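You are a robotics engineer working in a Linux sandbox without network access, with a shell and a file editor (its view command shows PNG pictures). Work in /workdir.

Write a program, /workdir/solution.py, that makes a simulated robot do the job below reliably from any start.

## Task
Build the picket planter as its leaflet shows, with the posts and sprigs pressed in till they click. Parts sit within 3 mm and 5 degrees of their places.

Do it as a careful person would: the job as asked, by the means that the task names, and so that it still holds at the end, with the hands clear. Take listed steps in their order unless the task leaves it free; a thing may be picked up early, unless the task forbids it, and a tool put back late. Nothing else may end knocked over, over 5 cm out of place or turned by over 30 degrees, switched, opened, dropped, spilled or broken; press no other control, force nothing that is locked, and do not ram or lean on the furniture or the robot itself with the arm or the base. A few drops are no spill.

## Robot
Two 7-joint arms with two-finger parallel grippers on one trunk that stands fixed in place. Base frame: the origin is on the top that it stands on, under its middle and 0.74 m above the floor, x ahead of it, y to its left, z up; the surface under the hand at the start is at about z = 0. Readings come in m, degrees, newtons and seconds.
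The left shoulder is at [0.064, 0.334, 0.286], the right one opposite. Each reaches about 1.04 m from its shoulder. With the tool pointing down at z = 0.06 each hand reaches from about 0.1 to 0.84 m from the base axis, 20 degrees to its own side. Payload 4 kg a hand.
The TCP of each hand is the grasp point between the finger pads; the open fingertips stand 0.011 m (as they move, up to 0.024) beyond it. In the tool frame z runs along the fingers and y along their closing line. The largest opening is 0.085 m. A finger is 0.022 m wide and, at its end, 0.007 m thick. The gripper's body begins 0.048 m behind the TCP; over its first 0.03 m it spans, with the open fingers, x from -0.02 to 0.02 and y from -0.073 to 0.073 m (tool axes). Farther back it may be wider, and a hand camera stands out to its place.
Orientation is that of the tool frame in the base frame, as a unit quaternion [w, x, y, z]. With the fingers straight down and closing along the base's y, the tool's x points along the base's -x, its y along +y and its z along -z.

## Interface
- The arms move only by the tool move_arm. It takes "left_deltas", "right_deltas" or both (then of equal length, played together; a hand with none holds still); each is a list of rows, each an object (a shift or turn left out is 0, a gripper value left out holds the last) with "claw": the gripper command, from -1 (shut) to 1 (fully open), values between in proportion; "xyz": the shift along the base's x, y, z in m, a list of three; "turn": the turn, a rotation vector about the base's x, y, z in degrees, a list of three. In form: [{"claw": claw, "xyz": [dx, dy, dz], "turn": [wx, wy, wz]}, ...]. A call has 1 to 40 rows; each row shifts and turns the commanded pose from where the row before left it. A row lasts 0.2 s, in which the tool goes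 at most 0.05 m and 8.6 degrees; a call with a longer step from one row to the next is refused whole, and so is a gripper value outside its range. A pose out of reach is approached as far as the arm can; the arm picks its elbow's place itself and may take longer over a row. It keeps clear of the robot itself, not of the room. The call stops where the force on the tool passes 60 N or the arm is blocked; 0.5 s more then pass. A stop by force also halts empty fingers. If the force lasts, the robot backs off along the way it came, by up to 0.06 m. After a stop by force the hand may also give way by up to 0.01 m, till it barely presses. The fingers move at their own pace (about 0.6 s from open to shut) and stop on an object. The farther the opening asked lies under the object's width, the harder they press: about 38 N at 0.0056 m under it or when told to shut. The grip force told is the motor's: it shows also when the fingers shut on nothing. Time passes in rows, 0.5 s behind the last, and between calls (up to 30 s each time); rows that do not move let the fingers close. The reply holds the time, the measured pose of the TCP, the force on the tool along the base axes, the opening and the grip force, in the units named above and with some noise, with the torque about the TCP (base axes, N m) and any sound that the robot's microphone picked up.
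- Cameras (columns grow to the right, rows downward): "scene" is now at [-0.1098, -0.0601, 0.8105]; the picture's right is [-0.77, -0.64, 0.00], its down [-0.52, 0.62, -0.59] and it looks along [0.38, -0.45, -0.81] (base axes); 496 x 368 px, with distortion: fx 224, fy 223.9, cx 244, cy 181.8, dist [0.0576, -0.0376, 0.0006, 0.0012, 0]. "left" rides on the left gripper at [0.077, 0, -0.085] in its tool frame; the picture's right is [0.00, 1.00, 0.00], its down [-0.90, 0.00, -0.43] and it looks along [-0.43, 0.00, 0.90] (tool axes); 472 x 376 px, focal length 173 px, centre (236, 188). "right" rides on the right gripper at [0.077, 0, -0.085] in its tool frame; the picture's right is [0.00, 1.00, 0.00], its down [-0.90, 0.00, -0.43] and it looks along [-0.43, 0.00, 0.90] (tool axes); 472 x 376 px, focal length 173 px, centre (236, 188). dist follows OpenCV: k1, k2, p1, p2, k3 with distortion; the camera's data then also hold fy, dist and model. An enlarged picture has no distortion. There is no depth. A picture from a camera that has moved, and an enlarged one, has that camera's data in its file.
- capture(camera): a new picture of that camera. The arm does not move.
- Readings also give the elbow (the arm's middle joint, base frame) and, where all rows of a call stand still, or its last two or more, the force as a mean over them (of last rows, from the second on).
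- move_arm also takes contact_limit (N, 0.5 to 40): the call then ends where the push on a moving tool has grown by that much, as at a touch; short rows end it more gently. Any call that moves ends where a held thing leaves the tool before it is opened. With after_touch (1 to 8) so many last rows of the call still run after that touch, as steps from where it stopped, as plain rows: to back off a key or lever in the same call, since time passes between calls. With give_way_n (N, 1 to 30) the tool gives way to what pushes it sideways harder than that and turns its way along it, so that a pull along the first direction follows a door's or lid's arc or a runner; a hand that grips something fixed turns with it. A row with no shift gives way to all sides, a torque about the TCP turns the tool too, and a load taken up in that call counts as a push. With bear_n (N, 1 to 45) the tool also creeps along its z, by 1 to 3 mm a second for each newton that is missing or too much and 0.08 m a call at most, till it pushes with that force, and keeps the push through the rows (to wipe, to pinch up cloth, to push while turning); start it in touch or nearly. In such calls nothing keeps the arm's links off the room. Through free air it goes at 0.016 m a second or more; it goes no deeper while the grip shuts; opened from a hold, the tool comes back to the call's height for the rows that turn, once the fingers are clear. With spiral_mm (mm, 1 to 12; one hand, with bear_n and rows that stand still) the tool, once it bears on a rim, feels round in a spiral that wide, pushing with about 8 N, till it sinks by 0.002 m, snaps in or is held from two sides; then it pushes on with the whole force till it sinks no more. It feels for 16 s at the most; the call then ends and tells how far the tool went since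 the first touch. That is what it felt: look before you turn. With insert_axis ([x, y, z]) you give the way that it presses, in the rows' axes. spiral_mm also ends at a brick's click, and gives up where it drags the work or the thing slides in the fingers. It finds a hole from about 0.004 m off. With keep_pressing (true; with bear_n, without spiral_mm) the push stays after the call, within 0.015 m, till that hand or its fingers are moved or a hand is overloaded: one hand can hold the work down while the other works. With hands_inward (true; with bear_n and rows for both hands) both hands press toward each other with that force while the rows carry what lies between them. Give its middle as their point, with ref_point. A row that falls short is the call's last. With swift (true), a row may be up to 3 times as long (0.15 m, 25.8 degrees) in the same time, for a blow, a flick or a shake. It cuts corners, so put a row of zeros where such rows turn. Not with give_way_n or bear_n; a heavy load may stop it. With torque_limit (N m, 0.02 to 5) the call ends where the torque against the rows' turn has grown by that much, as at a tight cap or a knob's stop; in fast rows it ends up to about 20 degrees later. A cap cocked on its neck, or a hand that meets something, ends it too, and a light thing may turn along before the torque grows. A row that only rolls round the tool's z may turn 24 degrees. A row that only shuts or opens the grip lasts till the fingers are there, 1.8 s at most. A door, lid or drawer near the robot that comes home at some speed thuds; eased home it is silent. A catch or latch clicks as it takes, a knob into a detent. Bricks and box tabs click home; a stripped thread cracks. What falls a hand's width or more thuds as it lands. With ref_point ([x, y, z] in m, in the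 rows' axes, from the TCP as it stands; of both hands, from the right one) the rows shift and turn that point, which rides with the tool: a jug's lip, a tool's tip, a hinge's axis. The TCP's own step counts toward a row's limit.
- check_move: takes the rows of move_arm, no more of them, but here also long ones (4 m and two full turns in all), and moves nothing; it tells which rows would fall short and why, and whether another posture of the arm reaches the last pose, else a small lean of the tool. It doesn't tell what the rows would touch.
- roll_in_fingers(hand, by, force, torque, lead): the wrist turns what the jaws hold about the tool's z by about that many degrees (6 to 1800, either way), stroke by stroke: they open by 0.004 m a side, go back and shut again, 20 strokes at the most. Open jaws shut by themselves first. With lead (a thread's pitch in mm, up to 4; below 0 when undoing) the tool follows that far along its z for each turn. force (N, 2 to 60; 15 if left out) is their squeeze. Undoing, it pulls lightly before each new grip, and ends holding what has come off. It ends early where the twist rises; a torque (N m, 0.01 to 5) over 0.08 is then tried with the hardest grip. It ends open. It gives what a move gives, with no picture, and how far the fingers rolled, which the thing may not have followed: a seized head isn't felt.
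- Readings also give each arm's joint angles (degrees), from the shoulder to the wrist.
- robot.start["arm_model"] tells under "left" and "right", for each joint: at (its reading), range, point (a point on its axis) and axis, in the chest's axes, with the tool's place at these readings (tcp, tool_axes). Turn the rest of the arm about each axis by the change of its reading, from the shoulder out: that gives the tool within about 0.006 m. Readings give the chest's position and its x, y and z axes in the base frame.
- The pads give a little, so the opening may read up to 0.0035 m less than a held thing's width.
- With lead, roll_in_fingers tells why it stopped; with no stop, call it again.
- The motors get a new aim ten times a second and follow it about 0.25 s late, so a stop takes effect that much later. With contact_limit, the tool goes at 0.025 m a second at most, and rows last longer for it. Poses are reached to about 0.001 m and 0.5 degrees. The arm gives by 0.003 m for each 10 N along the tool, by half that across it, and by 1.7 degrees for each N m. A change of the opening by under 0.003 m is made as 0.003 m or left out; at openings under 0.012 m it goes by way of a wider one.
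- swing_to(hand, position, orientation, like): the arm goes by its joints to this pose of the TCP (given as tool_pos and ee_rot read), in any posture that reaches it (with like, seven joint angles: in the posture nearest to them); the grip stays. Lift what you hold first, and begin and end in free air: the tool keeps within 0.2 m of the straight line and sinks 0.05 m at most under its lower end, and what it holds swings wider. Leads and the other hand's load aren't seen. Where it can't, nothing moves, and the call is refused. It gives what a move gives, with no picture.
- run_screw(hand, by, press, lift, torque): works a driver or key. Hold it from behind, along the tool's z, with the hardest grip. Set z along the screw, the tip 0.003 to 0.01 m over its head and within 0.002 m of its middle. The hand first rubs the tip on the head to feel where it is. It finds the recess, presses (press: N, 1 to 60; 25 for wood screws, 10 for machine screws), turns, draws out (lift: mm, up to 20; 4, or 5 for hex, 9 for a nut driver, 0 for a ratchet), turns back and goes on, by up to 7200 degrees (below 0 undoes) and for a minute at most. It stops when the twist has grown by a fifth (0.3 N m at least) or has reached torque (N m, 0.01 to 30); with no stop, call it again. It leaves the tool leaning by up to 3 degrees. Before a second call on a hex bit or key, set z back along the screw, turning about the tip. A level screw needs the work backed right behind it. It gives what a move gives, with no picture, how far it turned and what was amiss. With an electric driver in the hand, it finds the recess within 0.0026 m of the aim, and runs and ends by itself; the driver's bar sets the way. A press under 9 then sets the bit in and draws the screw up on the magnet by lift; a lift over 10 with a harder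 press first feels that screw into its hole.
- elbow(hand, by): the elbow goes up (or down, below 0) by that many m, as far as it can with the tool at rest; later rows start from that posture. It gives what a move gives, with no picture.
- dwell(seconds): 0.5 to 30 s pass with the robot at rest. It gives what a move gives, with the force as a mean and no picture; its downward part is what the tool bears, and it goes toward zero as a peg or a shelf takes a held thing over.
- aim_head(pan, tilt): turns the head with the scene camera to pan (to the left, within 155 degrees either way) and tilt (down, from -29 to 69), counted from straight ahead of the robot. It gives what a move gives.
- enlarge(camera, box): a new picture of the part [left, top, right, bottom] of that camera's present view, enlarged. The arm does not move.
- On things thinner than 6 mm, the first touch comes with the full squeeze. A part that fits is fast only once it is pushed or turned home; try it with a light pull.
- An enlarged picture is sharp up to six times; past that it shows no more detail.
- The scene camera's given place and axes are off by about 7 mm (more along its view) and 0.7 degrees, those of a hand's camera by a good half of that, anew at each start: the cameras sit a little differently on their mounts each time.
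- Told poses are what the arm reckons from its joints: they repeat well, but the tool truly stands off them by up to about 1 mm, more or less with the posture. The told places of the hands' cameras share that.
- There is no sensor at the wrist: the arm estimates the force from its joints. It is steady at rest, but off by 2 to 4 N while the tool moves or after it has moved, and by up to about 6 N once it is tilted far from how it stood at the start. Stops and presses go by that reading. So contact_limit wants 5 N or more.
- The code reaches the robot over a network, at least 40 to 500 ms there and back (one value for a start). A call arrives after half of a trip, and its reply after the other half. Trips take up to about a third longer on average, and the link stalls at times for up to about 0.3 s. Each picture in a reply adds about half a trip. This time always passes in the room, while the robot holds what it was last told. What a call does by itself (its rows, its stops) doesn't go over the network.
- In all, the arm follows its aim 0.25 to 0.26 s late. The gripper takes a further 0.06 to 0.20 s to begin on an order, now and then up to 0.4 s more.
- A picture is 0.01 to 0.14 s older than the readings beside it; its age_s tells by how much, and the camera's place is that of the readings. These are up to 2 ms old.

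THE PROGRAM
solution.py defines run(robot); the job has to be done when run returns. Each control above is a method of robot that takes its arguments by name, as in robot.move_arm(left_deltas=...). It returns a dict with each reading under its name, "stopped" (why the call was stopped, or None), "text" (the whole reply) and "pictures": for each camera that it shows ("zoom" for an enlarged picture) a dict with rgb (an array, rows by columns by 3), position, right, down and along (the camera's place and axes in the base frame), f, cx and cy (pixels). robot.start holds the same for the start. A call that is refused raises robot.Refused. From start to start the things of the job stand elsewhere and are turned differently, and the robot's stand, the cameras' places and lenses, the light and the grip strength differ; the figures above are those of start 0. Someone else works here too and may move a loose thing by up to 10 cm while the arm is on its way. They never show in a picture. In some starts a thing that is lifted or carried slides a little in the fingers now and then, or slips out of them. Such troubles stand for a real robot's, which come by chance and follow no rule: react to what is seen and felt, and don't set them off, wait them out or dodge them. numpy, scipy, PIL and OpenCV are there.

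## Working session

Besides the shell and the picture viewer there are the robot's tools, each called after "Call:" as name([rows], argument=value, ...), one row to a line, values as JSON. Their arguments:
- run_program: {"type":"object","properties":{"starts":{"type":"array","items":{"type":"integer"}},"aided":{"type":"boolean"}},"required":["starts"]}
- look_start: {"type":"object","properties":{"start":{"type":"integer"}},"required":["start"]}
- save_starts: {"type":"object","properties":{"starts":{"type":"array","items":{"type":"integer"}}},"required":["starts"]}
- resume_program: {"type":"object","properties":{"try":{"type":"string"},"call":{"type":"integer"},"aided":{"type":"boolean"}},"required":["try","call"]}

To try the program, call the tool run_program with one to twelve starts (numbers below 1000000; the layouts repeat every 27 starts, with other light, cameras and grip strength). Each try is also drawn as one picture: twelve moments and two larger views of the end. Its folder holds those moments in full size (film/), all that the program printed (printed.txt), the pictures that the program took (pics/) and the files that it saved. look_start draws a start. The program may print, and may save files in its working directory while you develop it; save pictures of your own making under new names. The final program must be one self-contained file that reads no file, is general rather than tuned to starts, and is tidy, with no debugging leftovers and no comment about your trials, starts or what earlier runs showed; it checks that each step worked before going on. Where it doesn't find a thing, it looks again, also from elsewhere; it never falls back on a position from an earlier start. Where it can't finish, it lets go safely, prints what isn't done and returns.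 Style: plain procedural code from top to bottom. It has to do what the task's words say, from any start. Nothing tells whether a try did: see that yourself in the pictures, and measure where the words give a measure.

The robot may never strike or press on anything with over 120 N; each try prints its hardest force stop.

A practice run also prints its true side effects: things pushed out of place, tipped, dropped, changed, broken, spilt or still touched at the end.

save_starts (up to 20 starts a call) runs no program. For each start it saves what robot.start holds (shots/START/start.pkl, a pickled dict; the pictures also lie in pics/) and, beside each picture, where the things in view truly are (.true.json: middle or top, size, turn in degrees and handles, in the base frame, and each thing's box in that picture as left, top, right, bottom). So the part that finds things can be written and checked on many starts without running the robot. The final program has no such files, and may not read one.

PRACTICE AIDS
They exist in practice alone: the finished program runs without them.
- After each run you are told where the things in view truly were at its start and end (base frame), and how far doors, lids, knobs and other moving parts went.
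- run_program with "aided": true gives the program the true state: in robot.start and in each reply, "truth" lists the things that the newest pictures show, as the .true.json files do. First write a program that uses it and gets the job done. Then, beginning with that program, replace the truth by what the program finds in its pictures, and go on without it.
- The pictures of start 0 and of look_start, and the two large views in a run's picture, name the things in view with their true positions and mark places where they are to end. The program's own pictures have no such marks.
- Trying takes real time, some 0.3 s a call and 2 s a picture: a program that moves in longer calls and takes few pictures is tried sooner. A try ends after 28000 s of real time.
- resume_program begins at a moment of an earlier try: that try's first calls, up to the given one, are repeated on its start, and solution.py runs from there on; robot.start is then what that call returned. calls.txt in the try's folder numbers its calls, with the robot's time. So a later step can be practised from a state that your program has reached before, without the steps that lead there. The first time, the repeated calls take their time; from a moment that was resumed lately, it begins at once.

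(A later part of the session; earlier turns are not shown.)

```bash
cd /workdir && cat parts/52_find.py parts/54_survey.py
```

```text
def work_grid(job, step, height):
    return table_grid(np.arange(-0.1, 0.66, step), np.arange(job["edge"] - 0.02, job["edge"] + 0.82, step), height)


def best_frames(views, frames, samples, count):
    scores = np.concatenate([colour_scores(views, chunk, samples) for chunk in np.array_split(frames, len(frames) // 2000 + 1)])
    return frames[np.argsort(-scores)[:count]]


def flat_frames(places, yaws):
    return np.array([pose(place, rot) for rot in spin_matrices(Z, np.radians(yaws)) for place in places])


def find_base(job, views):
    """The base's frame, or None."""
    grid, base = work_grid(job, 0.005, FOAM_TOP), MODELS["base"]
    foam = ndimage.uniform_filter(colour_votes(views, grid, FOAM), 21)
    fits = []
    for place in peaks(grid, foam, 0.4, 0.1, 2):
        frame = best_frames(views, flat_frames([place * [1, 1, 0]], range(0, 90, 5)), base["samples"], 1)[0]
        frame, _ = climb(lambda frames: colour_scores(views, frames, base["samples"]), frame, (20, 20, 0, 0, 0, 12))
        near = sorted(views, key=lambda view: -colour_scores([view], frame, base["samples"]))[:3]
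        fits += [fit_shape(base["shape"], frame @ turned(Z, a), near, (8, 8, 3, 0, 0, 4)) for a in (0, 90)]
    frame, share = max(fits, key=lambda fit: fit[1], default=(None, 0))
    return levelled(frame) if share > 0.25 else None


def levelled(frame, height=0.0):
    return pose([*frame[:2, 3], height], turn(Z, heading(frame[:3, 0])))


def pose_error(frame, other):
    """Shift (m) and turn (rad) from one frame to another, in the first one's axes."""
    between = inverse(frame) @ other
    return np.concatenate([between[:3, 3], Rotation.from_matrix(between[:3, :3]).as_rotvec()])


def calibrate(job, views):
    """Works out from views of the base how the hands' cameras truly sit, and where the base is; tells whether the views agree."""
    sightings = []
    for view in views:
        frame, _ = fit_shape(MODELS["base"]["shape"], job["base"], [view], (14, 14, 14, 1, 1, 3))
        frame, share = fit_shape(MODELS["base"]["shape"], frame, [view], (3, 3, 3, 1.5, 1.5, 1), tries=100)
        if share > 0.5:
            sightings.append((view, inverse(view["frame"]) @ frame))

    def unpack(values):
        mounts = {hand: nudged(np.eye(4), values[3 + 6 * k:9 + 6 * k]) for k, hand in enumerate(HANDS)}
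        return nudged(job["base"], np.array([values[0], values[1], 0, 0, 0, values[2]])), mounts

    def misses(values):
        base, mounts = unpack(values)
        errors = [pose_error(base, view["told"] @ mounts[view["camera"]] @ seen) / in_steps((0.5, 0.5, 0.5, 0.2, 0.2, 0.15))
                  for view, seen in sightings]
        return np.concatenate(errors + [values[3:] / np.tile(in_steps((3, 3, 3, 0.4, 0.4, 0.4)), 2)])

    solution = least_squares(misses, np.zeros(15), x_scale=1e-3)
    if np.abs(solution.fun).max() > 6 or any(sum(view["camera"] == hand for view, _ in sightings) < 2 for hand in HANDS):
        return False
    job["base"], mounts = unpack(solution.x)
    job["mount_error"].update(mounts)
    return True


def find_table(job, views):
    """The table's right and far edges; a wall stands just beyond each."""
    xs, ys = np.arange(0.0, 0.9, 0.002), np.arange(job["edge"] - 0.1, job["edge"] + 0.35, 0.002)
    wood = ndimage.binary_opening(colour_votes(views, table_grid(xs, ys), WOOD) > 0.7, np.ones((5, 5)))
    return ys[wood.sum(0) > 25].min(), xs[wood.sum(1) > 25].max()


def best_fit(views, frames, samples, spread, starts=4):
    """The best of these frames by colour, refined, and its score."""
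    return max((climb(lambda tried: colour_scores(views, tried, samples), frame, spread) for frame in best_frames(views, frames, samples, starts)),
               key=lambda fit: fit[1])


def find_leaflet(job, views):
    places = table_grid(np.arange(0.45, job["far"], 0.01), job["edge"] + np.arange(0.2, 0.7, 0.02)).reshape(-1, 3)
    frame, score = best_fit(views, flat_frames(places, range(-16, 17, 4)), MODELS["leaflet"]["samples"], (8, 20, 0, 0, 0, 3), 2)
    return frame if score > 0.6 else None


def find_holder(job, views):
    grid, holder = work_grid(job, 0.002, 0.028), MODELS["holder"]
    holes = peaks(grid, colour_votes(views, grid, HOLLOW) * ndimage.uniform_filter(colour_votes(views, grid, WOOD), 15) ** 3, 0.25, 0.02, 14)
    if not holes:
        return None
    frames = np.concatenate([flat_frames(holes, range(0, 360, 2)) @ pose(-hole) for hole in holder["samples"][:7, :3]])
    frame, share = max((fit_shape(holder["shape"], frame, views, (4, 4, 0, 0, 0, 2), tries=200) for frame in best_frames(views, frames, holder["samples"], 6)),
                       key=lambda fit: fit[1])
    return frame if share > 0.3 else None


def placed_samples(frame, samples):
    return np.column_stack([carry(frame, samples[:, :3]), samples[:, 3:]])


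def find_rack(job, views, slots):
    """The rack's frame, found by the parts in these of its slots, or None."""
    samples = np.vstack([MODELS["rack"]["samples"]] + [placed_samples(slot, MODELS[kind]["samples"])[::2] * [1, 1, 1, 1, 2] for kind, slot in slots])
    grid = work_grid(job, 0.003, 0.07)
    white = colour_votes(views, grid, WHITE) ** 2
    slender = (white - ndimage.grey_opening(white, 12)) * (np.linalg.norm(grid - job["base"][:3, 3], axis=-1) > 0.14)
    around = table_grid(np.arange(-0.07, 0.071, 0.01), np.arange(-0.07, 0.071, 0.01)).reshape(-1, 3)
    places = peaks(grid, ndimage.uniform_filter(slender, 55), 0, 0.15, 2)
    frames = np.concatenate([flat_frames(around + place * [1, 1, 0], range(0, 360, 6)) for place in places])
    frame, score = best_fit(views, frames, samples, (10, 10, 0, 0, 0, 6), 8)
    return frame if score > 0.65 else None


def sunk(kind, frames):
    """How far a part would reach below the table top in each of these frames."""
    balls = place_balls(frames, MODELS[kind]["balls"])
    return np.maximum(0, (0.7 * balls[..., 3] - balls[..., 2]).max(-1))


def without(views, kind, frame):
    """The views with this part blanked out."""
    balls = place_balls(frame, MODELS[kind]["balls"] * [1, 1, 1, 1.1])
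    for view in views:
        colour_masks(view)
    return [dict(view, free_range=np.where(free_range(view, balls) < 9, 0, view["free_range"])) for view in views]


def lying_score(views, kind, frames, known=()):
    """How well the colours show a sprig in these frames, less for reaching into the table or into known solids."""
    inside = gaps(place_balls(frames, MODELS[kind]["balls"][::3] * [1, 1, 1, 0.3]), known, 0.0).min(-1)
    return colour_scores(views, frames, MODELS[kind]["samples"]) - 25 * sunk(kind, frames) + 25 * inside


def lying_sprig(views, kind, place, known):
    """The best frame by colour for a sprig that lies with its leaves near this place."""
    middle = MODELS[kind]["middle"]
    ways = [turn(Z, a) @ turn(Y, tilt) for tilt in (70, 82, 91, 103) for a in range(0, 360, 7)]
    frames = np.array([pose(place, way) @ pose(shift * Z - middle) for way in ways for shift in (-0.012, 0, 0.012)])
    frame = frames[lying_score(views, kind, frames, known).argmax()]
    for spread in ((12, 12, 10, 10, 10, 0), (4, 4, 4, 3, 3, 0)):
        frame, _ = climb(lambda tried: lying_score(views, kind, tried, known), frame, spread, middle, 120)
    return frame


def standing_score(views, kind, frame):
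    """How well the views show a sprig standing there; from above, its stem is hidden."""
    head = SPRIG_LEAVES[kind] + HEAD
    crown = samples_of(WHITE, 1, along_z([head + 0.008], 0.0125)) if kind == "blossom" else samples_of(FRUIT, 1, along_z([head], 0.009))
    leaves = samples_of(LEAF, 1, along_z(SPRIG_LEAVES[kind] + np.array([0.025, 0.04]), 0.014))
    return min(colour_scores(views, frame, crown), colour_scores(views, frame, leaves) + 0.25)


def leafy_places(job, views, count):
    grid = np.stack([work_grid(job, 0.006, height) for height in np.arange(0.02, 0.085, 0.008)], 2)
    leafy = ndimage.uniform_filter(colour_votes(views, grid, LEAF), (4, 4, 1)) - grid[..., 2]
    places, leafy = grid[leafy > 0.45], leafy[leafy > 0.45]
    outside = gaps(np.column_stack([places, 0 * leafy]), placed_solids(job["leaflet"], MODELS["leaflet"]["solids"])) > 0
    return peaks(places[outside], leafy[outside], 0.45, 0.028, count)


def find_sprigs(job, views, wanted):
    """The sprigs of the wanted kinds that the views show, as (kind, frame)."""
    found, wanted = [], list(wanted)
    holes = [] if job["holder"] is None else carry(job["holder"], MODELS["holder"]["samples"][:7, :3])
    guesses = [(kind, pose(hole - SPRIG_PEG * Z)) for hole in holes for kind in set(wanted)]
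    while guesses and wanted:
        kind, frame = max((guess for guess in guesses if guess[0] in wanted), key=lambda guess: standing_score(views, *guess))
        if standing_score(views, kind, frame) < 0.66:
            break
        found.append((kind, frame))
        wanted.remove(kind)
        views = without(views, kind, frame)
    lying, left_over, known = [], views, obstacles(job)[1:]
    for _ in range(3):
        if len(lying) == len(wanted):
            break
        guesses = [(kind, lying_sprig(left_over, kind, place, known)) for place in leafy_places(job, left_over, 2 * (len(wanted) - len(lying)))
                   for kind in set(wanted)]
        for least in (0.8, 0.7, 0.6, 0.5):
            count = len(lying)
            while True:
                heads = [kind == "blossom" for kind, _ in lying]
                open_guesses = [guess for guess in guesses if heads.count(guess[0] == "blossom") < sum((kind == "blossom") == (guess[0] == "blossom") for kind in wanted)]
                best = max(open_guesses, key=lambda guess: lying_score(left_over, *guess, known), default=None)
                if best is None or lying_score(left_over, *best, known) < least:
                    break
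                lying.append(best)
                left_over = without(left_over, *best)
            if len(lying) > count:
                break
    return found + sort_by_length(views, lying, wanted)


def fit_part(views, kind, frame, spread, basis, tries=500):
    """Like fit_shape; the basis's z runs along the part. A blossom's five lobes are tried all round."""
    if kind != "blossom":
        return fit_shape(MODELS[kind]["shape"], frame, views, (*spread[:5], 0 if kind in SPRIG_LEAVES else spread[5]), basis, tries=tries)
    return max((fit_shape(MODELS[kind]["shape"], frame @ turned(Z, spin), views, (*spread[:5], 13), basis, tries=tries) for spin in (0, -24, 24)),
               key=lambda fit: fit[1])


def fit_share(kind, frame, view):
    """The share of a part's edges that one view shows where this frame has them."""
    return fit_shape(MODELS[kind]["shape"], frame, [view], (1, 1, 1, 0.5, 0.5, 0.5), frame @ pose(MODELS[kind]["middle"]), tries=30)[1]


def fit_sprig(views, kind, frame, spread=(5, 5, 5, 2, 2)):
    return fit_part(views, kind, frame, spread, frame @ pose(MODELS[kind]["middle"]))


def fit_lying(views, kind, frame, reach):
    """Fits a lying sprig, both from its frame and from where the colours put it. One view doesn't tell its height."""
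    stereo = len(views) > 1
    level = pose(frame[:3, 3], axes_along(frame[:3, 2], Z))
    by_colour, _ = climb(lambda tried: lying_score(views, kind, tried), level, (reach * stereo, reach, reach, reach, reach * stereo / 2, 0), MODELS[kind]["middle"])
    fit = max((fit_sprig(views, kind, start, (5, 5, 4, 3, 3)) for start in (frame, following(kind, frame, by_colour) @ frame)), key=lambda fit: fit[1])
    return max(fit, fit_sprig(views, kind, fit[0], (6, 6, 4, 4, 4)), key=lambda fit: fit[1])


def as_other_kind(kind, frame, other):
    return frame @ pose((SPRIG_LEAVES[kind] - SPRIG_LEAVES[other]) * Z)


def sort_by_length(views, sprigs, wanted):
    """Fits the sprigs' outlines, and tells the tall one from the short ones."""
    fits = []
    for kind, frame in sprigs:
        fits.append({})
        for other in ["blossom"] if kind == "blossom" else sorted(set(wanted) - {"blossom"}):
            fitted, share = fit_lying(views, other, as_other_kind(kind, frame, other), 6)
            fits[-1][other] = fitted, share + lying_score(views, other, fitted)
    leads = [fit["tall"][1] - fit.get("short", (0, 0))[1] if "tall" in fit else -9 for fit in fits]
    all_there = sum("tall" in fit for fit in fits) > wanted.count("short")
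    tall = int(np.argmax(leads)) if fits and (max(leads) > 0 or all_there) else None
    kinds = ["tall" if k == tall else "blossom" if "blossom" in fit else "short" for k, fit in enumerate(fits)]
    return [(kind, fit[kind][0]) for kind, fit in zip(kinds, fits)]


def lying_white_part(job, views, kind, known):
    """The frame of a post or panel that lies somewhere apart from the known solids, or None."""
    model = MODELS[kind]

    def score(frames):
        balls = place_balls(frames, model["balls"][::3] * [1, 1, 1, 0.5])
        return colour_scores(views, frames, model["lying"]) + 20 * np.minimum(gaps(balls, known, 0.001).min(-1), 0)

    grid = np.stack([work_grid(job, 0.005, height) for height in (0.007, 0.025, 0.045, 0.065)], 2)
    white = ndimage.uniform_filter(colour_votes(views, grid, WHITE), (3, 3, 1)) - grid[..., 2]
    places, white = grid[white > 0.55], white[white > 0.55]
    apart = gaps(np.column_stack([places, 0 * white]), known) > 0
    ways = [turn(Z, a) @ turn(X, 90 + tilt) @ turn(Z, roll) for a in range(0, 360, 12) for tilt in (-50, -25, 0, 25) for roll in (-30, 0, 30)]
    guesses = []
    for place in peaks(places[apart], white[apart], 0.55, 0.035, 16):
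        frames = np.array([pose(place, way) @ pose(shift * Z - model["middle"]) for way in ways for shift in (-0.025, 0, 0.025)])
        guesses.append(climb(score, frames[score(frames).argmax()], (22, 8, 15, 12, 15, 15), model["middle"], 150))
    fits = []
    for frame, _ in sorted(guesses, key=lambda guess: -guess[1])[:3]:
        frame, _ = climb(score, frame, (8, 8, 8, 8, 8, 15), model["middle"])
        spread = (4, 4, 5, 5, 3, 10 if kind == "panel" else 45)
        frame, share = fit_shape(model["shape"], frame, views, spread, frame @ pose(model["middle"]))
        fits.append((share + score(frame), frame))
    worth, frame = max(fits, key=lambda fit: fit[0], default=(0, None))
    return frame if worth > 1.0 else None


# ---------------------------------------------------------------- taking stock

OVERVIEW = [(0.45, 0.54), (0.47, 0.18), (0.28, 0.12), (0.08, 0.14), (0.1, 0.5), (0.28, 0.4)]


def new_job(robot):
    start = robot.start
    job = {"robot": robot, "readings": {key: value for key, value in start.items() if key.startswith(HANDS)},
           "arms": {hand: read_arm(start["arm_model"][hand], np.array(start["chest position"])) for hand in HANDS},
           "mount_error": {camera: np.eye(4) for camera in (*HANDS, "scene")}, "held": dict.fromkeys(HANDS), "rng": np.random.default_rng(0),
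           "far": 0.685, "base": None, "rack": None, "holder": None, "leaflet": None, "loose": [], "built": [], "failed": [], "troubles": 0, "clicked": False}
    job["aim"] = {hand: tool_pose(job, hand) for hand in HANDS}
    job["edge"] = table_edge(make_view(job, "scene", start["pictures"]["scene"])) + 0.02
    return job


def overview(job, slant=0):
    """Pictures from above, by the right hand's camera, that together cover the work area."""
    park(job, "left")
    views = []
    for x, y in OVERVIEW:
        centre = (x, job["edge"] + y - 0.02, 0.02)
        swing(job, "right", [joints for _, joints in outlooks(job, "right", patch(centre, 0.17), 0.42, slant=slant)[:5]])
        view = [close_up(job, "right", patch(centre, 0.23))]
        hand = holding_hand(job)
        views += without(view, job["held"][hand]["kind"], held_frame(job, hand)) if hand else view
    return views


def base_views(job):
    views = []
    for hand in ("right", "left"):
        park(job, OTHER[hand])
        for _ in range(3):
            own = [view for view in views if view["camera"] == hand]
            views.append(look_at(job, hand, patch(carry(job["base"], 0.04 * Z), 0.105), 0.33, unlike=own, slant=15))
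    return views


def find_kit(job, views):
    """Finds the base, the rack and what stands round them; tells whether all were found."""
    job["base"] = find_base(job, views)
    if job["base"] is None or not calibrate(job, base_views(job)):
        return False
    for view in views:
        view["frame"] = view["told"] @ job["mount_error"][view["camera"]]
    job["edge"], job["far"] = find_table(job, views)
    leaflet, holder, rack = find_leaflet(job, views), find_holder(job, views), find_rack(job, views, SLOTS)
    if leaflet is None or holder is None or rack is None:
        return False
    job.update(leaflet=leaflet, holder=holder, rack=rack, border=rack[1, 3] + 0.105)
    job["loose"] = [{"kind": kind, "frame": rack @ slot, "slot": slot} for kind, slot in SLOTS]
    return True


def first_survey(job):
    for slant in (0, 0, 20, 30):
        views = overview(job, slant)
        if find_kit(job, views):
            find_loose_parts(job, views)
            return
    raise Trouble("the kit was not found")


def missing_kinds(job):
    """The kinds of the parts that are neither built in, nor held, nor at a known place."""
    kinds = [kind for place, (kind, _) in enumerate(PLACES) if place not in job["built"]]
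    for part in job["loose"] + [held for held in job["held"].values() if held]:
        kinds.remove(part["kind"])
    return kinds


def find_again(job, views, name, parts):
    """The frame of a thing with these parts in it, where it was or else near there; None if it isn't seen."""
    shape, before = joined_shape(name, parts), job[name]
    near = sorted(views, key=lambda view: -lookup(view, patch(before[:3, 3], 0.14))[2].sum())[:4]
    samples = np.vstack([MODELS[name]["samples"]] + [placed_samples(frame, MODELS[kind]["samples"]) * [1, 1, 1, 1, 0.4] for kind, frame in parts])
    steps = table_grid(np.arange(-0.13, 0.131, 0.01), np.arange(-0.13, 0.131, 0.01)).reshape(-1, 3)
    guess, _ = best_fit(views, before @ flat_frames(steps, range(-42, 43, 6)), samples[::2], (8, 8, 0, 0, 0, 5), 3)
    stayed, moved = (fit_shape(shape, start, near, (9, 9, 1, 0, 0, 5)) for start in (before, guess))
    frame, share = moved if moved[1] > stayed[1] + 0.05 else stayed
    return levelled(frame) if share > 0.25 else None


def filled_slots(job, views):
    """The parts that stand in the rack."""
    parts = []
    for kind, slot in SLOTS:
        frame = job["rack"] @ slot
        if colour_scores(views, frame, MODELS[kind]["samples"]) > 0.6:
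            parts.append({"kind": kind, "frame": frame, "slot": slot})
    return parts


def find_loose_parts(job, views):
    for name, parts in (("holder", []), ("rack", [(part["kind"], part["slot"]) for part in job["loose"] if "slot" in part])):
        frame = find_again(job, views, name, parts)
        job[name] = job[name] if frame is None else frame
    job["loose"] = []
    for part in filled_slots(job, views):
        job["loose"] += [part] * (part["kind"] in missing_kinds(job))
    for part in built_parts(job) + job["loose"]:
        views = without(views, part["kind"], part["frame"])
    for kind, frame in find_sprigs(job, views, [kind for kind in missing_kinds(job) if kind in SPRIG_LEAVES]):
        job["loose"].append({"kind": kind, "frame": frame})
        views = without(views, kind, frame)
    for kind in [kind for kind in missing_kinds(job)[::-1] if kind not in SPRIG_LEAVES]:
        frame = lying_white_part(job, views, kind, obstacles(job))
        if frame is not None:
            job["loose"].append({"kind": kind, "frame": frame})
            views = without(views, kind, frame)


def take_stock(job, views):
    """Finds everything anew; tells whether nothing is missing."""
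    base = find_again(job, views, "base", [PLACES[place] for place in job["built"]])
    job["base"] = job["base"] if base is None else base
    find_loose_parts(job, views)
    return base is not None and not missing_kinds(job)


def survey_again(job):
    """Looks over the table again, and once more from other sides if something is still missing."""
    views = overview(job)
    if not take_stock(job, views):
        take_stock(job, views + overview(job, 30))
```

```bash
cd /workdir && cat parts/60_plan.py parts/70_hold.py
```

```text
# ---------------------------------------------------------------- planning grasps
# A grasp holds the tool's pose in the part's frame. Only "final" grasps can put a part into the planter.

def grasp_at(pinch, rot, width, depth, cost, zone, final=False, margin=0.012):
    """Fingers that close to `width` round the pinch point, their tips `depth` beyond it."""
    tool = pose(np.subtract(pinch, (fingertip(width) - depth) * rot[:, 2]), rot)
    return {"tool": tool, "pinch": np.array(pinch), "width": width, "open": width + margin, "cost": cost, "zone": zone, "final": final}


def leaning(lean, sideways=0):
    """The tool's axes when it points at the part's foot, leaning about its closing line."""
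    return turn(Y, lean) @ DOWN @ turn(X, sideways)


def lean_cost(lean):
    return (lean / 45) ** 2 + 0.4 * (lean > 0)


def sprig_grasps(kind):
    head, width, depth = SPRIG_LEAVES[kind] + HEAD, 0.031, 0.007
    if kind == "blossom":
        head, width, depth = head + 0.005, 0.029, 0.009
    grasps = []
    for lean, sideways in [(a, 0) for a in range(-120, 121, 12)] + [(a, b) for a in range(-36, 1, 12) for b in (-12, 12)]:
        rot, sine, final = leaning(lean, sideways), np.sin(np.radians(lean)), -48 <= lean <= 0
        cost = 0.7 * lean_cost(lean) + abs(sideways) / 30 if final else 0.2
        grasps.append(grasp_at(head * Z + 0.004 * sine * rot[:, 0], rot, width, depth + 0.003 * abs(sine), cost, "top", final, 0.014))
    for height in sorted({0.048, SPRIG_LEAVES[kind] - 0.021}):
        for lean in (75, 90, 105, 120, 135, 150):
            grasps += [grasp_at(height * Z, leaning(side * lean), 0.006, 0.008, abs(lean - 95) / 150, "low", margin=0.02) for side in (-1, 1)]
    for lean in (-135, -120, -105, -90, -75, 75, 90, 105, 120, 135):
        grasps += [grasp_at(height * Z, leaning(lean), 0.006, 0.0055, 0.6 + (height < SPRIG_PEG) / 2, "low", margin=0.008)
                   for height in (0.009, 0.044, SPRIG_LEAVES[kind] - 0.014)]
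    grasps += [grasp_at(head * Z, leaning(side * lean), width, 0.005, 0.6, "top", margin=0.008) for lean in range(45, 121, 15) for side in (-1, 1)]
    return grasps


def post_grasps():
    grasps = [grasp_at(0.085 * Z, leaning(lean), 0.018, 0.016, lean_cost(lean), "top", True, 0.01) for lean in range(-40, 31, 10)]
    for lean in (60, 75, 90, 105, 120):
        grasps += [grasp_at(height * Z, leaning(side * angle), 0.018, 0.007, abs(lean - 90) / 100, zone)
                   for side in (-1, 1) for height, zone, angle in ((0.082, "top", lean - 15), (0.03, "low", lean + 15))]
    return grasps


def panel_grasps():
    grasps = [grasp_at((x * np.sign(lean), 0, 0.061), leaning(lean), 0.008, 0.011, lean_cost(lean) + 8 * x, "top", True, 0.012)
              for lean in range(-40, 31, 10) for x in ((0, 0.02, 0.036) if abs(lean) > 15 else (0,))]
    grasps += [grasp_at((0, 0, 0.012), leaning(lean), 0.008, 0.01, 0.1, "low") for lean in (150, 180, 210)]
    for lean in (-25, -12, 0, 12, 25):
        for roll in (0, 180):
            rot = turn(X, lean) @ np.column_stack([Z, X, Y]) @ turn(Z, roll)
            grasps += [grasp_at((0, 0, height), rot, 0.025, 0.0022 - abs(lean) / 9000, 0.1 + abs(lean) / 25, "flat", margin=0.007) for height in (0.036, 0.082)]
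    return grasps


def hand_balls(width):
    return np.vstack([WRIST_BALLS, finger_balls(width)])


def clear_of_part(kind, grasp):
    """Whether the open hand stays off the part; the panel's solids don't show the gaps between its pickets."""
    return grasp["zone"] == "flat" or gaps(place_balls(grasp["tool"], hand_balls(grasp["open"])), MODELS[kind]["solids"]).min() > 0.001


GRASPS = {kind: [grasp for grasp in grasps if clear_of_part(kind, grasp)] for kind, grasps in
          {"post": post_grasps(), "panel": panel_grasps(), **{kind: sprig_grasps(kind) for kind in SPRIG_LEAVES}}.items()}


def backed(tool, distance):
    return shifted(tool, -distance * tool[:3, 2])


def turns_of(kind):
    return np.array([turned(Z, angle) for angle in MODELS[kind]["turns"]])


def parked_solids(job, hand):
    return arm_solids(job["arms"][hand], PARKED[hand], rough_finger_balls(FULL_OPENING))


def best_option(job, hand, tools, width, way_of, solids, costs=0.0, least_gap=0.001):
    """Among the tool poses, the cheapest at which the fingers have room and the arm can go the way that belongs to it."""
    arm = job["arms"][hand]
    span = np.linalg.norm(tools[:, :3, 3] - 0.3095 * tools[:, :3, 2] - arm["points"][1], axis=1)
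    stations = np.stack([tools @ pose(-back * Z) for back in (0, 0.015, 0.04)], 1)
    room = gaps(place_balls(stations, hand_balls(width)), solids + column(arm), 0.01).min((1, 2))
    costs = costs + 0.7 * (1 - room / 0.01) ** 2 + 0.2 * np.abs(span - 0.47) / 0.25 + variety(job, 1)
    best = None
    for k in [k for k in np.argsort(costs) if room[k] > least_gap and 0.23 < span[k] < 0.74][:8]:
        if best is not None and costs[k] > best["cost"] - 0.15:
            break
        way = way_of(tools[k])
        joints, merit = rate_postures(arm, way, solids + parked_solids(job, OTHER[hand]))
        if len(joints) and (best is None or costs[k] + 0.8 * (1 - merit[0]) < best["cost"]):
            best = {"hand": hand, "tool": tools[k], "way": way, "cost": costs[k] + 0.8 * (1 - merit[0])}
    return best


def cheapest(options):
    return min(filter(None, options), key=lambda option: option["cost"], default=None)


def is_upright(part):
    return part["frame"][2, 2] > 0.95


def lift_for(part):
    return 0.11 if part["kind"] in ("post", "panel") else 0.06 if is_upright(part) else 0.09


def pick_option(job, hand, part, grasp, solids):
    tools = part["frame"] @ turns_of(part["kind"]) @ grasp["tool"]
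    costs = 2.5 * tools[:, 2, 1] ** 2
    for tried in job["failed"]:
        costs += 1.5 * np.exp(-(np.linalg.norm(tools[:, :3, 3] - tried[:3, 3], axis=1) / 0.02) ** 2)
    option = best_option(job, hand, tools, grasp["open"], lambda tool: [backed(tool, 0.07), tool, shifted(tool, lift_for(part) * Z)], solids, costs)
    return option and dict(option, grasp=grasp)


def hover_shift(job, place):
    """From a part's place to where it is held while the camera looks."""
    kind, frame = PLACES[place]
    if kind in ("post", "panel"):
        return (0.06 if kind == "post" else 0.108) * Z
    return 0.1 * Z + 0.35 * job["base"][:3, :3] @ (frame[:3, 3] * [1, 1, 0])


def place_option(job, hand, place, grasp, solids, grip=None):
    kind, frame = PLACES[place]
    tools = job["base"] @ frame @ turns_of(kind) @ (grasp["tool"] if grip is None else inverse(grip))
    option = best_option(job, hand, tools, grasp["open"] - 0.005,
                         lambda tool: [shifted(tool, hover_shift(job, place)), shifted(tool, -0.008 * Z), backed(tool, 0.05)], solids)
    return option and dict(option, grasp=grasp)


def press_option(job, place):
    """How the tips of shut fingers can press on the top of a part."""
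    kind, frame = PLACES[place]
    pinch = MODELS[kind]["top"] * Z + 0.0035 * Y
    leans = np.array([0, -15, -30])
    tools = np.concatenate([job["base"] @ frame @ turned(Z, spin) @ [grasp_at(pinch, leaning(lean), 0, 0, 0, "top")["tool"] for lean in leans]
                            for spin in range(0, 360, 30)])
    solids = obstacles(dict(job, built=[other for other in job["built"] if other != place]))
    options = [best_option(job, hand, tools, 0, lambda tool: [shifted(tool, 0.05 * Z), shifted(tool, -0.004 * Z)], solids, np.tile(lean_cost(leans), 12))
               for hand in HANDS]
    return cheapest(options)


def rest_option(job, hand):
    """How the held part can be laid, as flat as may be, on a free spot of the table."""
    held, rng, solids = job["held"][hand], job["rng"], obstacles(job)
    model, count = MODELS[held["kind"]], 2500
    others = solids[1:] + [keep_out(job)] + column(job["arms"]["right"]) + column(job["arms"]["left"])
    for tilt in (88, 60, 30, 0):
        frames = np.tile(np.eye(4), (count, 1, 1))
        frames[:, :3, :3] = spin_matrices(Z, rng.uniform(0, 2 * np.pi, count)) @ turn(X, tilt)
        spots = rng.uniform((0.05, job["edge"] + 0.05, 0), (job["far"] - 0.08, job["border"], 0), (count, 3))
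        frames[:, :3, 3] = spots - frames[:, :3, :3] @ model["middle"]
        frames[:, 2, 3] -= (carry(frames[0], model["balls"][:, :3])[:, 2] - model["balls"][:, 3]).min()
        room = gaps(place_balls(frames, model["balls"]), others).min(1)
        costs = 2 * (1 - room / 0.05) ** 2 + 1.5 * np.linalg.norm(spots - (0.35, job["edge"] + 0.4, 0), axis=1)
        best = [k for k in np.argsort(costs) if room[k] > 0.008][:60]
        tools = (frames[best, None] @ turns_of(held["kind"]) @ inverse(held["grip"])).reshape(-1, 4, 4)
        costs = np.repeat(costs[best], len(model["turns"])) + 0.5 * (1 + tools[:, 2, 2]) + 2.5 * tools[:, 2, 1] ** 2
        option = best and best_option(job, hand, tools, held["grasp"]["open"], lambda tool: [shifted(tool, 0.09 * Z), tool, backed(tool, 0.07)], solids, costs)
        if option:
            return option
    return None


def hand_gaps(kind, tool, width, grasp):
    """For each turn of the part, the room between a hand that holds it and one that comes for the grasp."""
    holder = place_balls(tool, hand_balls(width + 0.012))
    comer = place_balls(np.stack([turns_of(kind) @ backed(grasp["tool"], back) for back in (0, 0.03)], 1), hand_balls(grasp["open"]))
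    comer = comer.reshape(len(comer), -1, 4)
    return np.array([(cdist(balls[:, :3], holder[:, :3]) - balls[:, 3:] - holder[:, 3]).min() for balls in comer])


def can_pass(kind, held, grasp):
    return held["zone"] != grasp["zone"] and hand_gaps(kind, held["tool"], held["width"], grasp).max() > 0.006


def passes_between(kind, start, end):
    """The hands and grasps by which a part gets from one option's hold to another's; None if there is no such chain."""
    if start["hand"] != end["hand"]:
        return [end] if can_pass(kind, start["grasp"], end["grasp"]) else None
    if start["grasp"] is end["grasp"]:
        return []
    for middle in sorted(GRASPS[kind], key=lambda grasp: grasp["cost"]):
        if can_pass(kind, start["grasp"], middle) and can_pass(kind, middle, end["grasp"]):
            return [{"hand": OTHER[start["hand"]], "grasp": middle}, end]
    return None


def pick_cost(grasp):
    return 0.2 if grasp["final"] else grasp["cost"]


def best_route(kind, starts, ends):
    """The cheapest way from one of the holds in `starts` to one in `ends`, as (cost, start, passes, end), or None."""
    routes = []
    for start, end in itertools.product(starts, ends):
        same_hand, same_grasp = start["hand"] == end["hand"], start["grasp"] is end["grasp"]
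        extra = 0 if same_hand and same_grasp else (1.8 if same_hand else 1.1) + pick_cost(start["grasp"])
        routes.append((start["cost"] + end["cost"] + end["grasp"]["cost"] + extra, start, end))
    for cost, start, end in sorted(routes, key=lambda route: route[0])[:60]:
        passes = passes_between(kind, start, end)
        if passes is not None:
            return cost, start, passes, end
    return None


def pick_options(job, part, give):
    solids = obstacles(job, part, give)
    grasps = [grasp for grasp in GRASPS[part["kind"]] if grasp["zone"] == "top" or not is_upright(part)]
    return [option for hand in HANDS for grasp in grasps if (option := pick_option(job, hand, part, grasp, solids))]


def place_options(job, place, spared=None):
    solids = obstacles(job, spared)
    grasps = [grasp for grasp in GRASPS[PLACES[place][0]] if grasp["final"]]
    return [option for hand in HANDS for grasp in grasps if (option := place_option(job, hand, place, grasp, solids))]


def plan_pass(job, giver, grasp):
    """A meeting in free air at which the other hand can take the held part with this grasp.

    Gives the posture of the giving arm, the part's frame and the pose of the taking tool."""
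    taker, held, rng = OTHER[giver], job["held"][giver], job["rng"]
    room = hand_gaps(held["kind"], inverse(held["grip"]), held["grasp"]["width"], grasp)
    turns = turns_of(held["kind"])[room > min(0.02, room.max() - 0.002)]
    count = 6000
    frames = np.tile(np.eye(4), (count, 1, 1))
    frames[:, :3, :3] = Rotation.random(count, rng).as_matrix()
    middle = np.clip(job["edge"] + 0.35, -0.22, 0)
    places = rng.uniform((0.3, middle - 0.08, 0.22), (0.45, middle + 0.08, 0.4), (count, 3))
    frames[:, :3, 3] = places - frames[:, :3, :3] @ MODELS[held["kind"]]["middle"]
    tools = {giver: frames @ inverse(held["grip"]), taker: frames @ turns[rng.integers(len(turns), size=count)] @ grasp["tool"]}
    wrists = {hand: tool[:, :3, 3] - 0.33 * tool[:, :3, 2] for hand, tool in tools.items()}
    costs = places[:, 2] + np.maximum(0, 0.4 - (wrists["left"] - wrists["right"])[:, 1]) * 3
    for hand, wrist in wrists.items():
        span = np.linalg.norm(wrist - job["arms"][hand]["points"][1], axis=1)
        costs += (np.maximum(0, np.abs(span - 0.46) - 0.1) + np.maximum(0, 0.33 - wrist[:, 2]) + np.maximum(0, job["edge"] + 0.12 - wrist[:, 1])) * 6
    costs += np.degrees(Rotation.from_matrix(tools[giver][:, :3, :3] @ tool_pose(job, giver)[:3, :3].T).magnitude()) / 900
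    solids, meetings = obstacles(job), []
    for k in np.argsort(costs)[:80]:
        give, take = tools[giver][k], tools[taker][k]
        give_joints, give_merit = rate_postures(job["arms"][giver], [give, backed(give, 0.07)], solids + parked_solids(job, taker), carried_balls(job, giver))
        if len(give_joints):
            best = np.argmin(np.abs(give_joints - joint_angles(job, giver)).sum(1) / 1500 - give_merit)
            giving = arm_solids(job["arms"][giver], give_joints[best], rough_finger_balls(held["grasp"]["open"]))
            take_joints, take_merit = rate_postures(job["arms"][taker], [backed(take, 0.07), take], solids + giving)
            if len(take_joints):
                meetings.append((costs[k] - give_merit[best] - take_merit[0], give_joints[best], frames[k], take))
        if len(meetings) == 8:
            break
    if not meetings:
        raise Trouble(f"the hands found no place to pass the {held['kind']}")
    return min(meetings, key=lambda meeting: meeting[0])[1:]


# ---------------------------------------------------------------- choosing what to pick up

def part_gap(part, solids, lift=0.0):
    return gaps(place_balls(shifted(part["frame"], lift * Z), MODELS[part["kind"]]["balls"]), solids, 0.1).min()


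def part_solids(part):
    return placed_solids(part["frame"], MODELS[part["kind"]]["solids"])


def is_covered(job, part):
    """Whether another loose part lies on this one."""
    solids = [solid for other in job["loose"] if other is not part and not is_upright(other) for solid in part_solids(other)]
    return min(part_gap(part, solids, lift) for lift in (0.015, 0.03, 0.045)) < min(part_gap(part, solids), 0) - 0.004


def in_the_way(job):
    """The loose parts that lie where others are to go."""
    solids = [solid for place, (kind, frame) in enumerate(PLACES) if place not in job["built"]
              for solid in part_solids({"kind": kind, "frame": job["base"] @ frame})]
    return [part for part in job["loose"] if part_gap(part, solids) < 0.004]


def neighbours(job, parts):
    solids = [solid for part in parts for solid in part_solids(part)]
    return [other for other in job["loose"] if not is_upright(other) and all(other is not part for part in parts) and part_gap(other, solids) < 0.025]


def best_pick(job, part, ends, gives):
    """The best way to pick a part up, with its way into the planter in mind if `ends` are given.

    Where there is no other way, the fingers may brush lying sprigs aside, by one of the `gives` (m)."""
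    for level, give in enumerate(gives):
        starts = pick_options(job, part, give)
        route = best_route(part["kind"], starts, ends) if ends else None
        pick = dict(route[1], cost=route[0]) if route else cheapest([dict(start, cost=start["cost"] + pick_cost(start["grasp"]) + 3) for start in starts])
        if pick:
            return dict(pick, part=part, frame=part["frame"], ends=ends, give=give, cost=pick["cost"] + level)
    return None


def choose_pick(job, place):
    """What to pick up next: a part that is in the way, one for this place, or one that hems those in."""
    kind = PLACES[place][0]
    blocking, wanted = in_the_way(job), [part for part in job["loose"] if part["kind"] == kind]
    ends = place_options(job, place)
    for gives in ((0, 0.004), (0.004, 0.03)):
        for parts in (blocking, neighbours(job, blocking), wanted, neighbours(job, wanted)):
            pick = cheapest(best_pick(job, part, ends if part["kind"] == kind else [], gives)
                            for part in parts if gives[0] or not is_covered(job, part))
            if pick:
                return pick
    raise Trouble(f"no {kind} can be reached" if wanted else f"no {kind} was found")


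# ---------------------------------------------------------------- looking at what a hand holds

def holding_hand(job):
    return next((hand for hand in HANDS if job["held"][hand]), None)


def held_frame(job, hand):
    return tool_pose(job, hand) @ job["held"][hand]["grip"]


def extent(kind, frame):
    return carry(frame, MODELS[kind]["balls"][:, :3])


def following(kind, before, after):
    """The move that takes a part from one frame to another by the least turn that its symmetry allows."""
    if kind in SPRIG_LEAVES:
        return pose(after[:3, 3], axes_along(after[:3, 2], before[:3, 0])) @ inverse(before)
    return max(after @ turns_of(kind) @ inverse(before), key=np.trace)


def fit_held(job, hand, views, slack):
    """Fits the held part to the views. Mostly it can slide, and turn about the closing line. A sprig is a little squashed."""
    held, tool, frame = job["held"][hand], tool_pose(job, hand), held_frame(job, hand)
    pinch = carry(inverse(frame), carry(tool, (fingertip(held["grasp"]["width"]) - 0.01) * Z))
    basis = pose(carry(frame, pinch * [held["kind"] == "panel", 0, 1]), axes_along(frame[:3, 2], np.cross(tool[:3, 1], frame[:3, 2])))
    across, squash = basis[:3, 1] @ frame[:3, :3], (held["kind"] in SPRIG_LEAVES) * SPRIG_GIVE / (opening(job, hand) + SPRIG_GIVE)
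    frame, share = fit_part(views, held["kind"], frame @ pose(rot=np.eye(3) - squash * np.outer(across, across)),
                            slack * np.array([4, 3, 4, 3, 5, 3]), basis, int(600 * slack ** 2))
    return pose(frame[:3, 3], axes_along(frame[:3, 2], frame[:3, 0])), share


def has_lost(job, hand):
    return opening(job, hand) < 0.4 * job["held"][hand]["grasp"]["width"]


def check_hold(job, hand):
    if has_lost(job, hand):
        raise Trouble(f"the {job['held'][hand]['kind']} has slipped out")


def measure_grip(job, hand, views):
    """Works out from the views how the part sits in the fingers now."""
    check_hold(job, hand)
    frame, share = fit_held(job, hand, views, 1)
    if share < 0.6:
        far_frame, far_share = fit_held(job, hand, views, 3.5)
        if far_share > share + 0.1:
            frame, share = far_frame, far_share
    if share < GOOD_FIT:
        raise Trouble(f"the {job['held'][hand]['kind']} is not as it was in the fingers")
    job["held"][hand]["grip"] = inverse(tool_pose(job, hand)) @ frame
    return share


def watch(job, hand, points, avoid=()):
    """Brings the other hand's camera to where it sees these points from the side that this hand's own camera can't judge."""
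    side = unit(tool_pose(job, hand)[:3, 1] * [1, 1, 0])
    choices = outlooks(job, OTHER[hand], points, 0.27, toward=[0.7 * Z + side, 0.7 * Z - side], avoid=avoid)
    swing(job, OTHER[hand], [joints for _, joints in choices[:5]])
```

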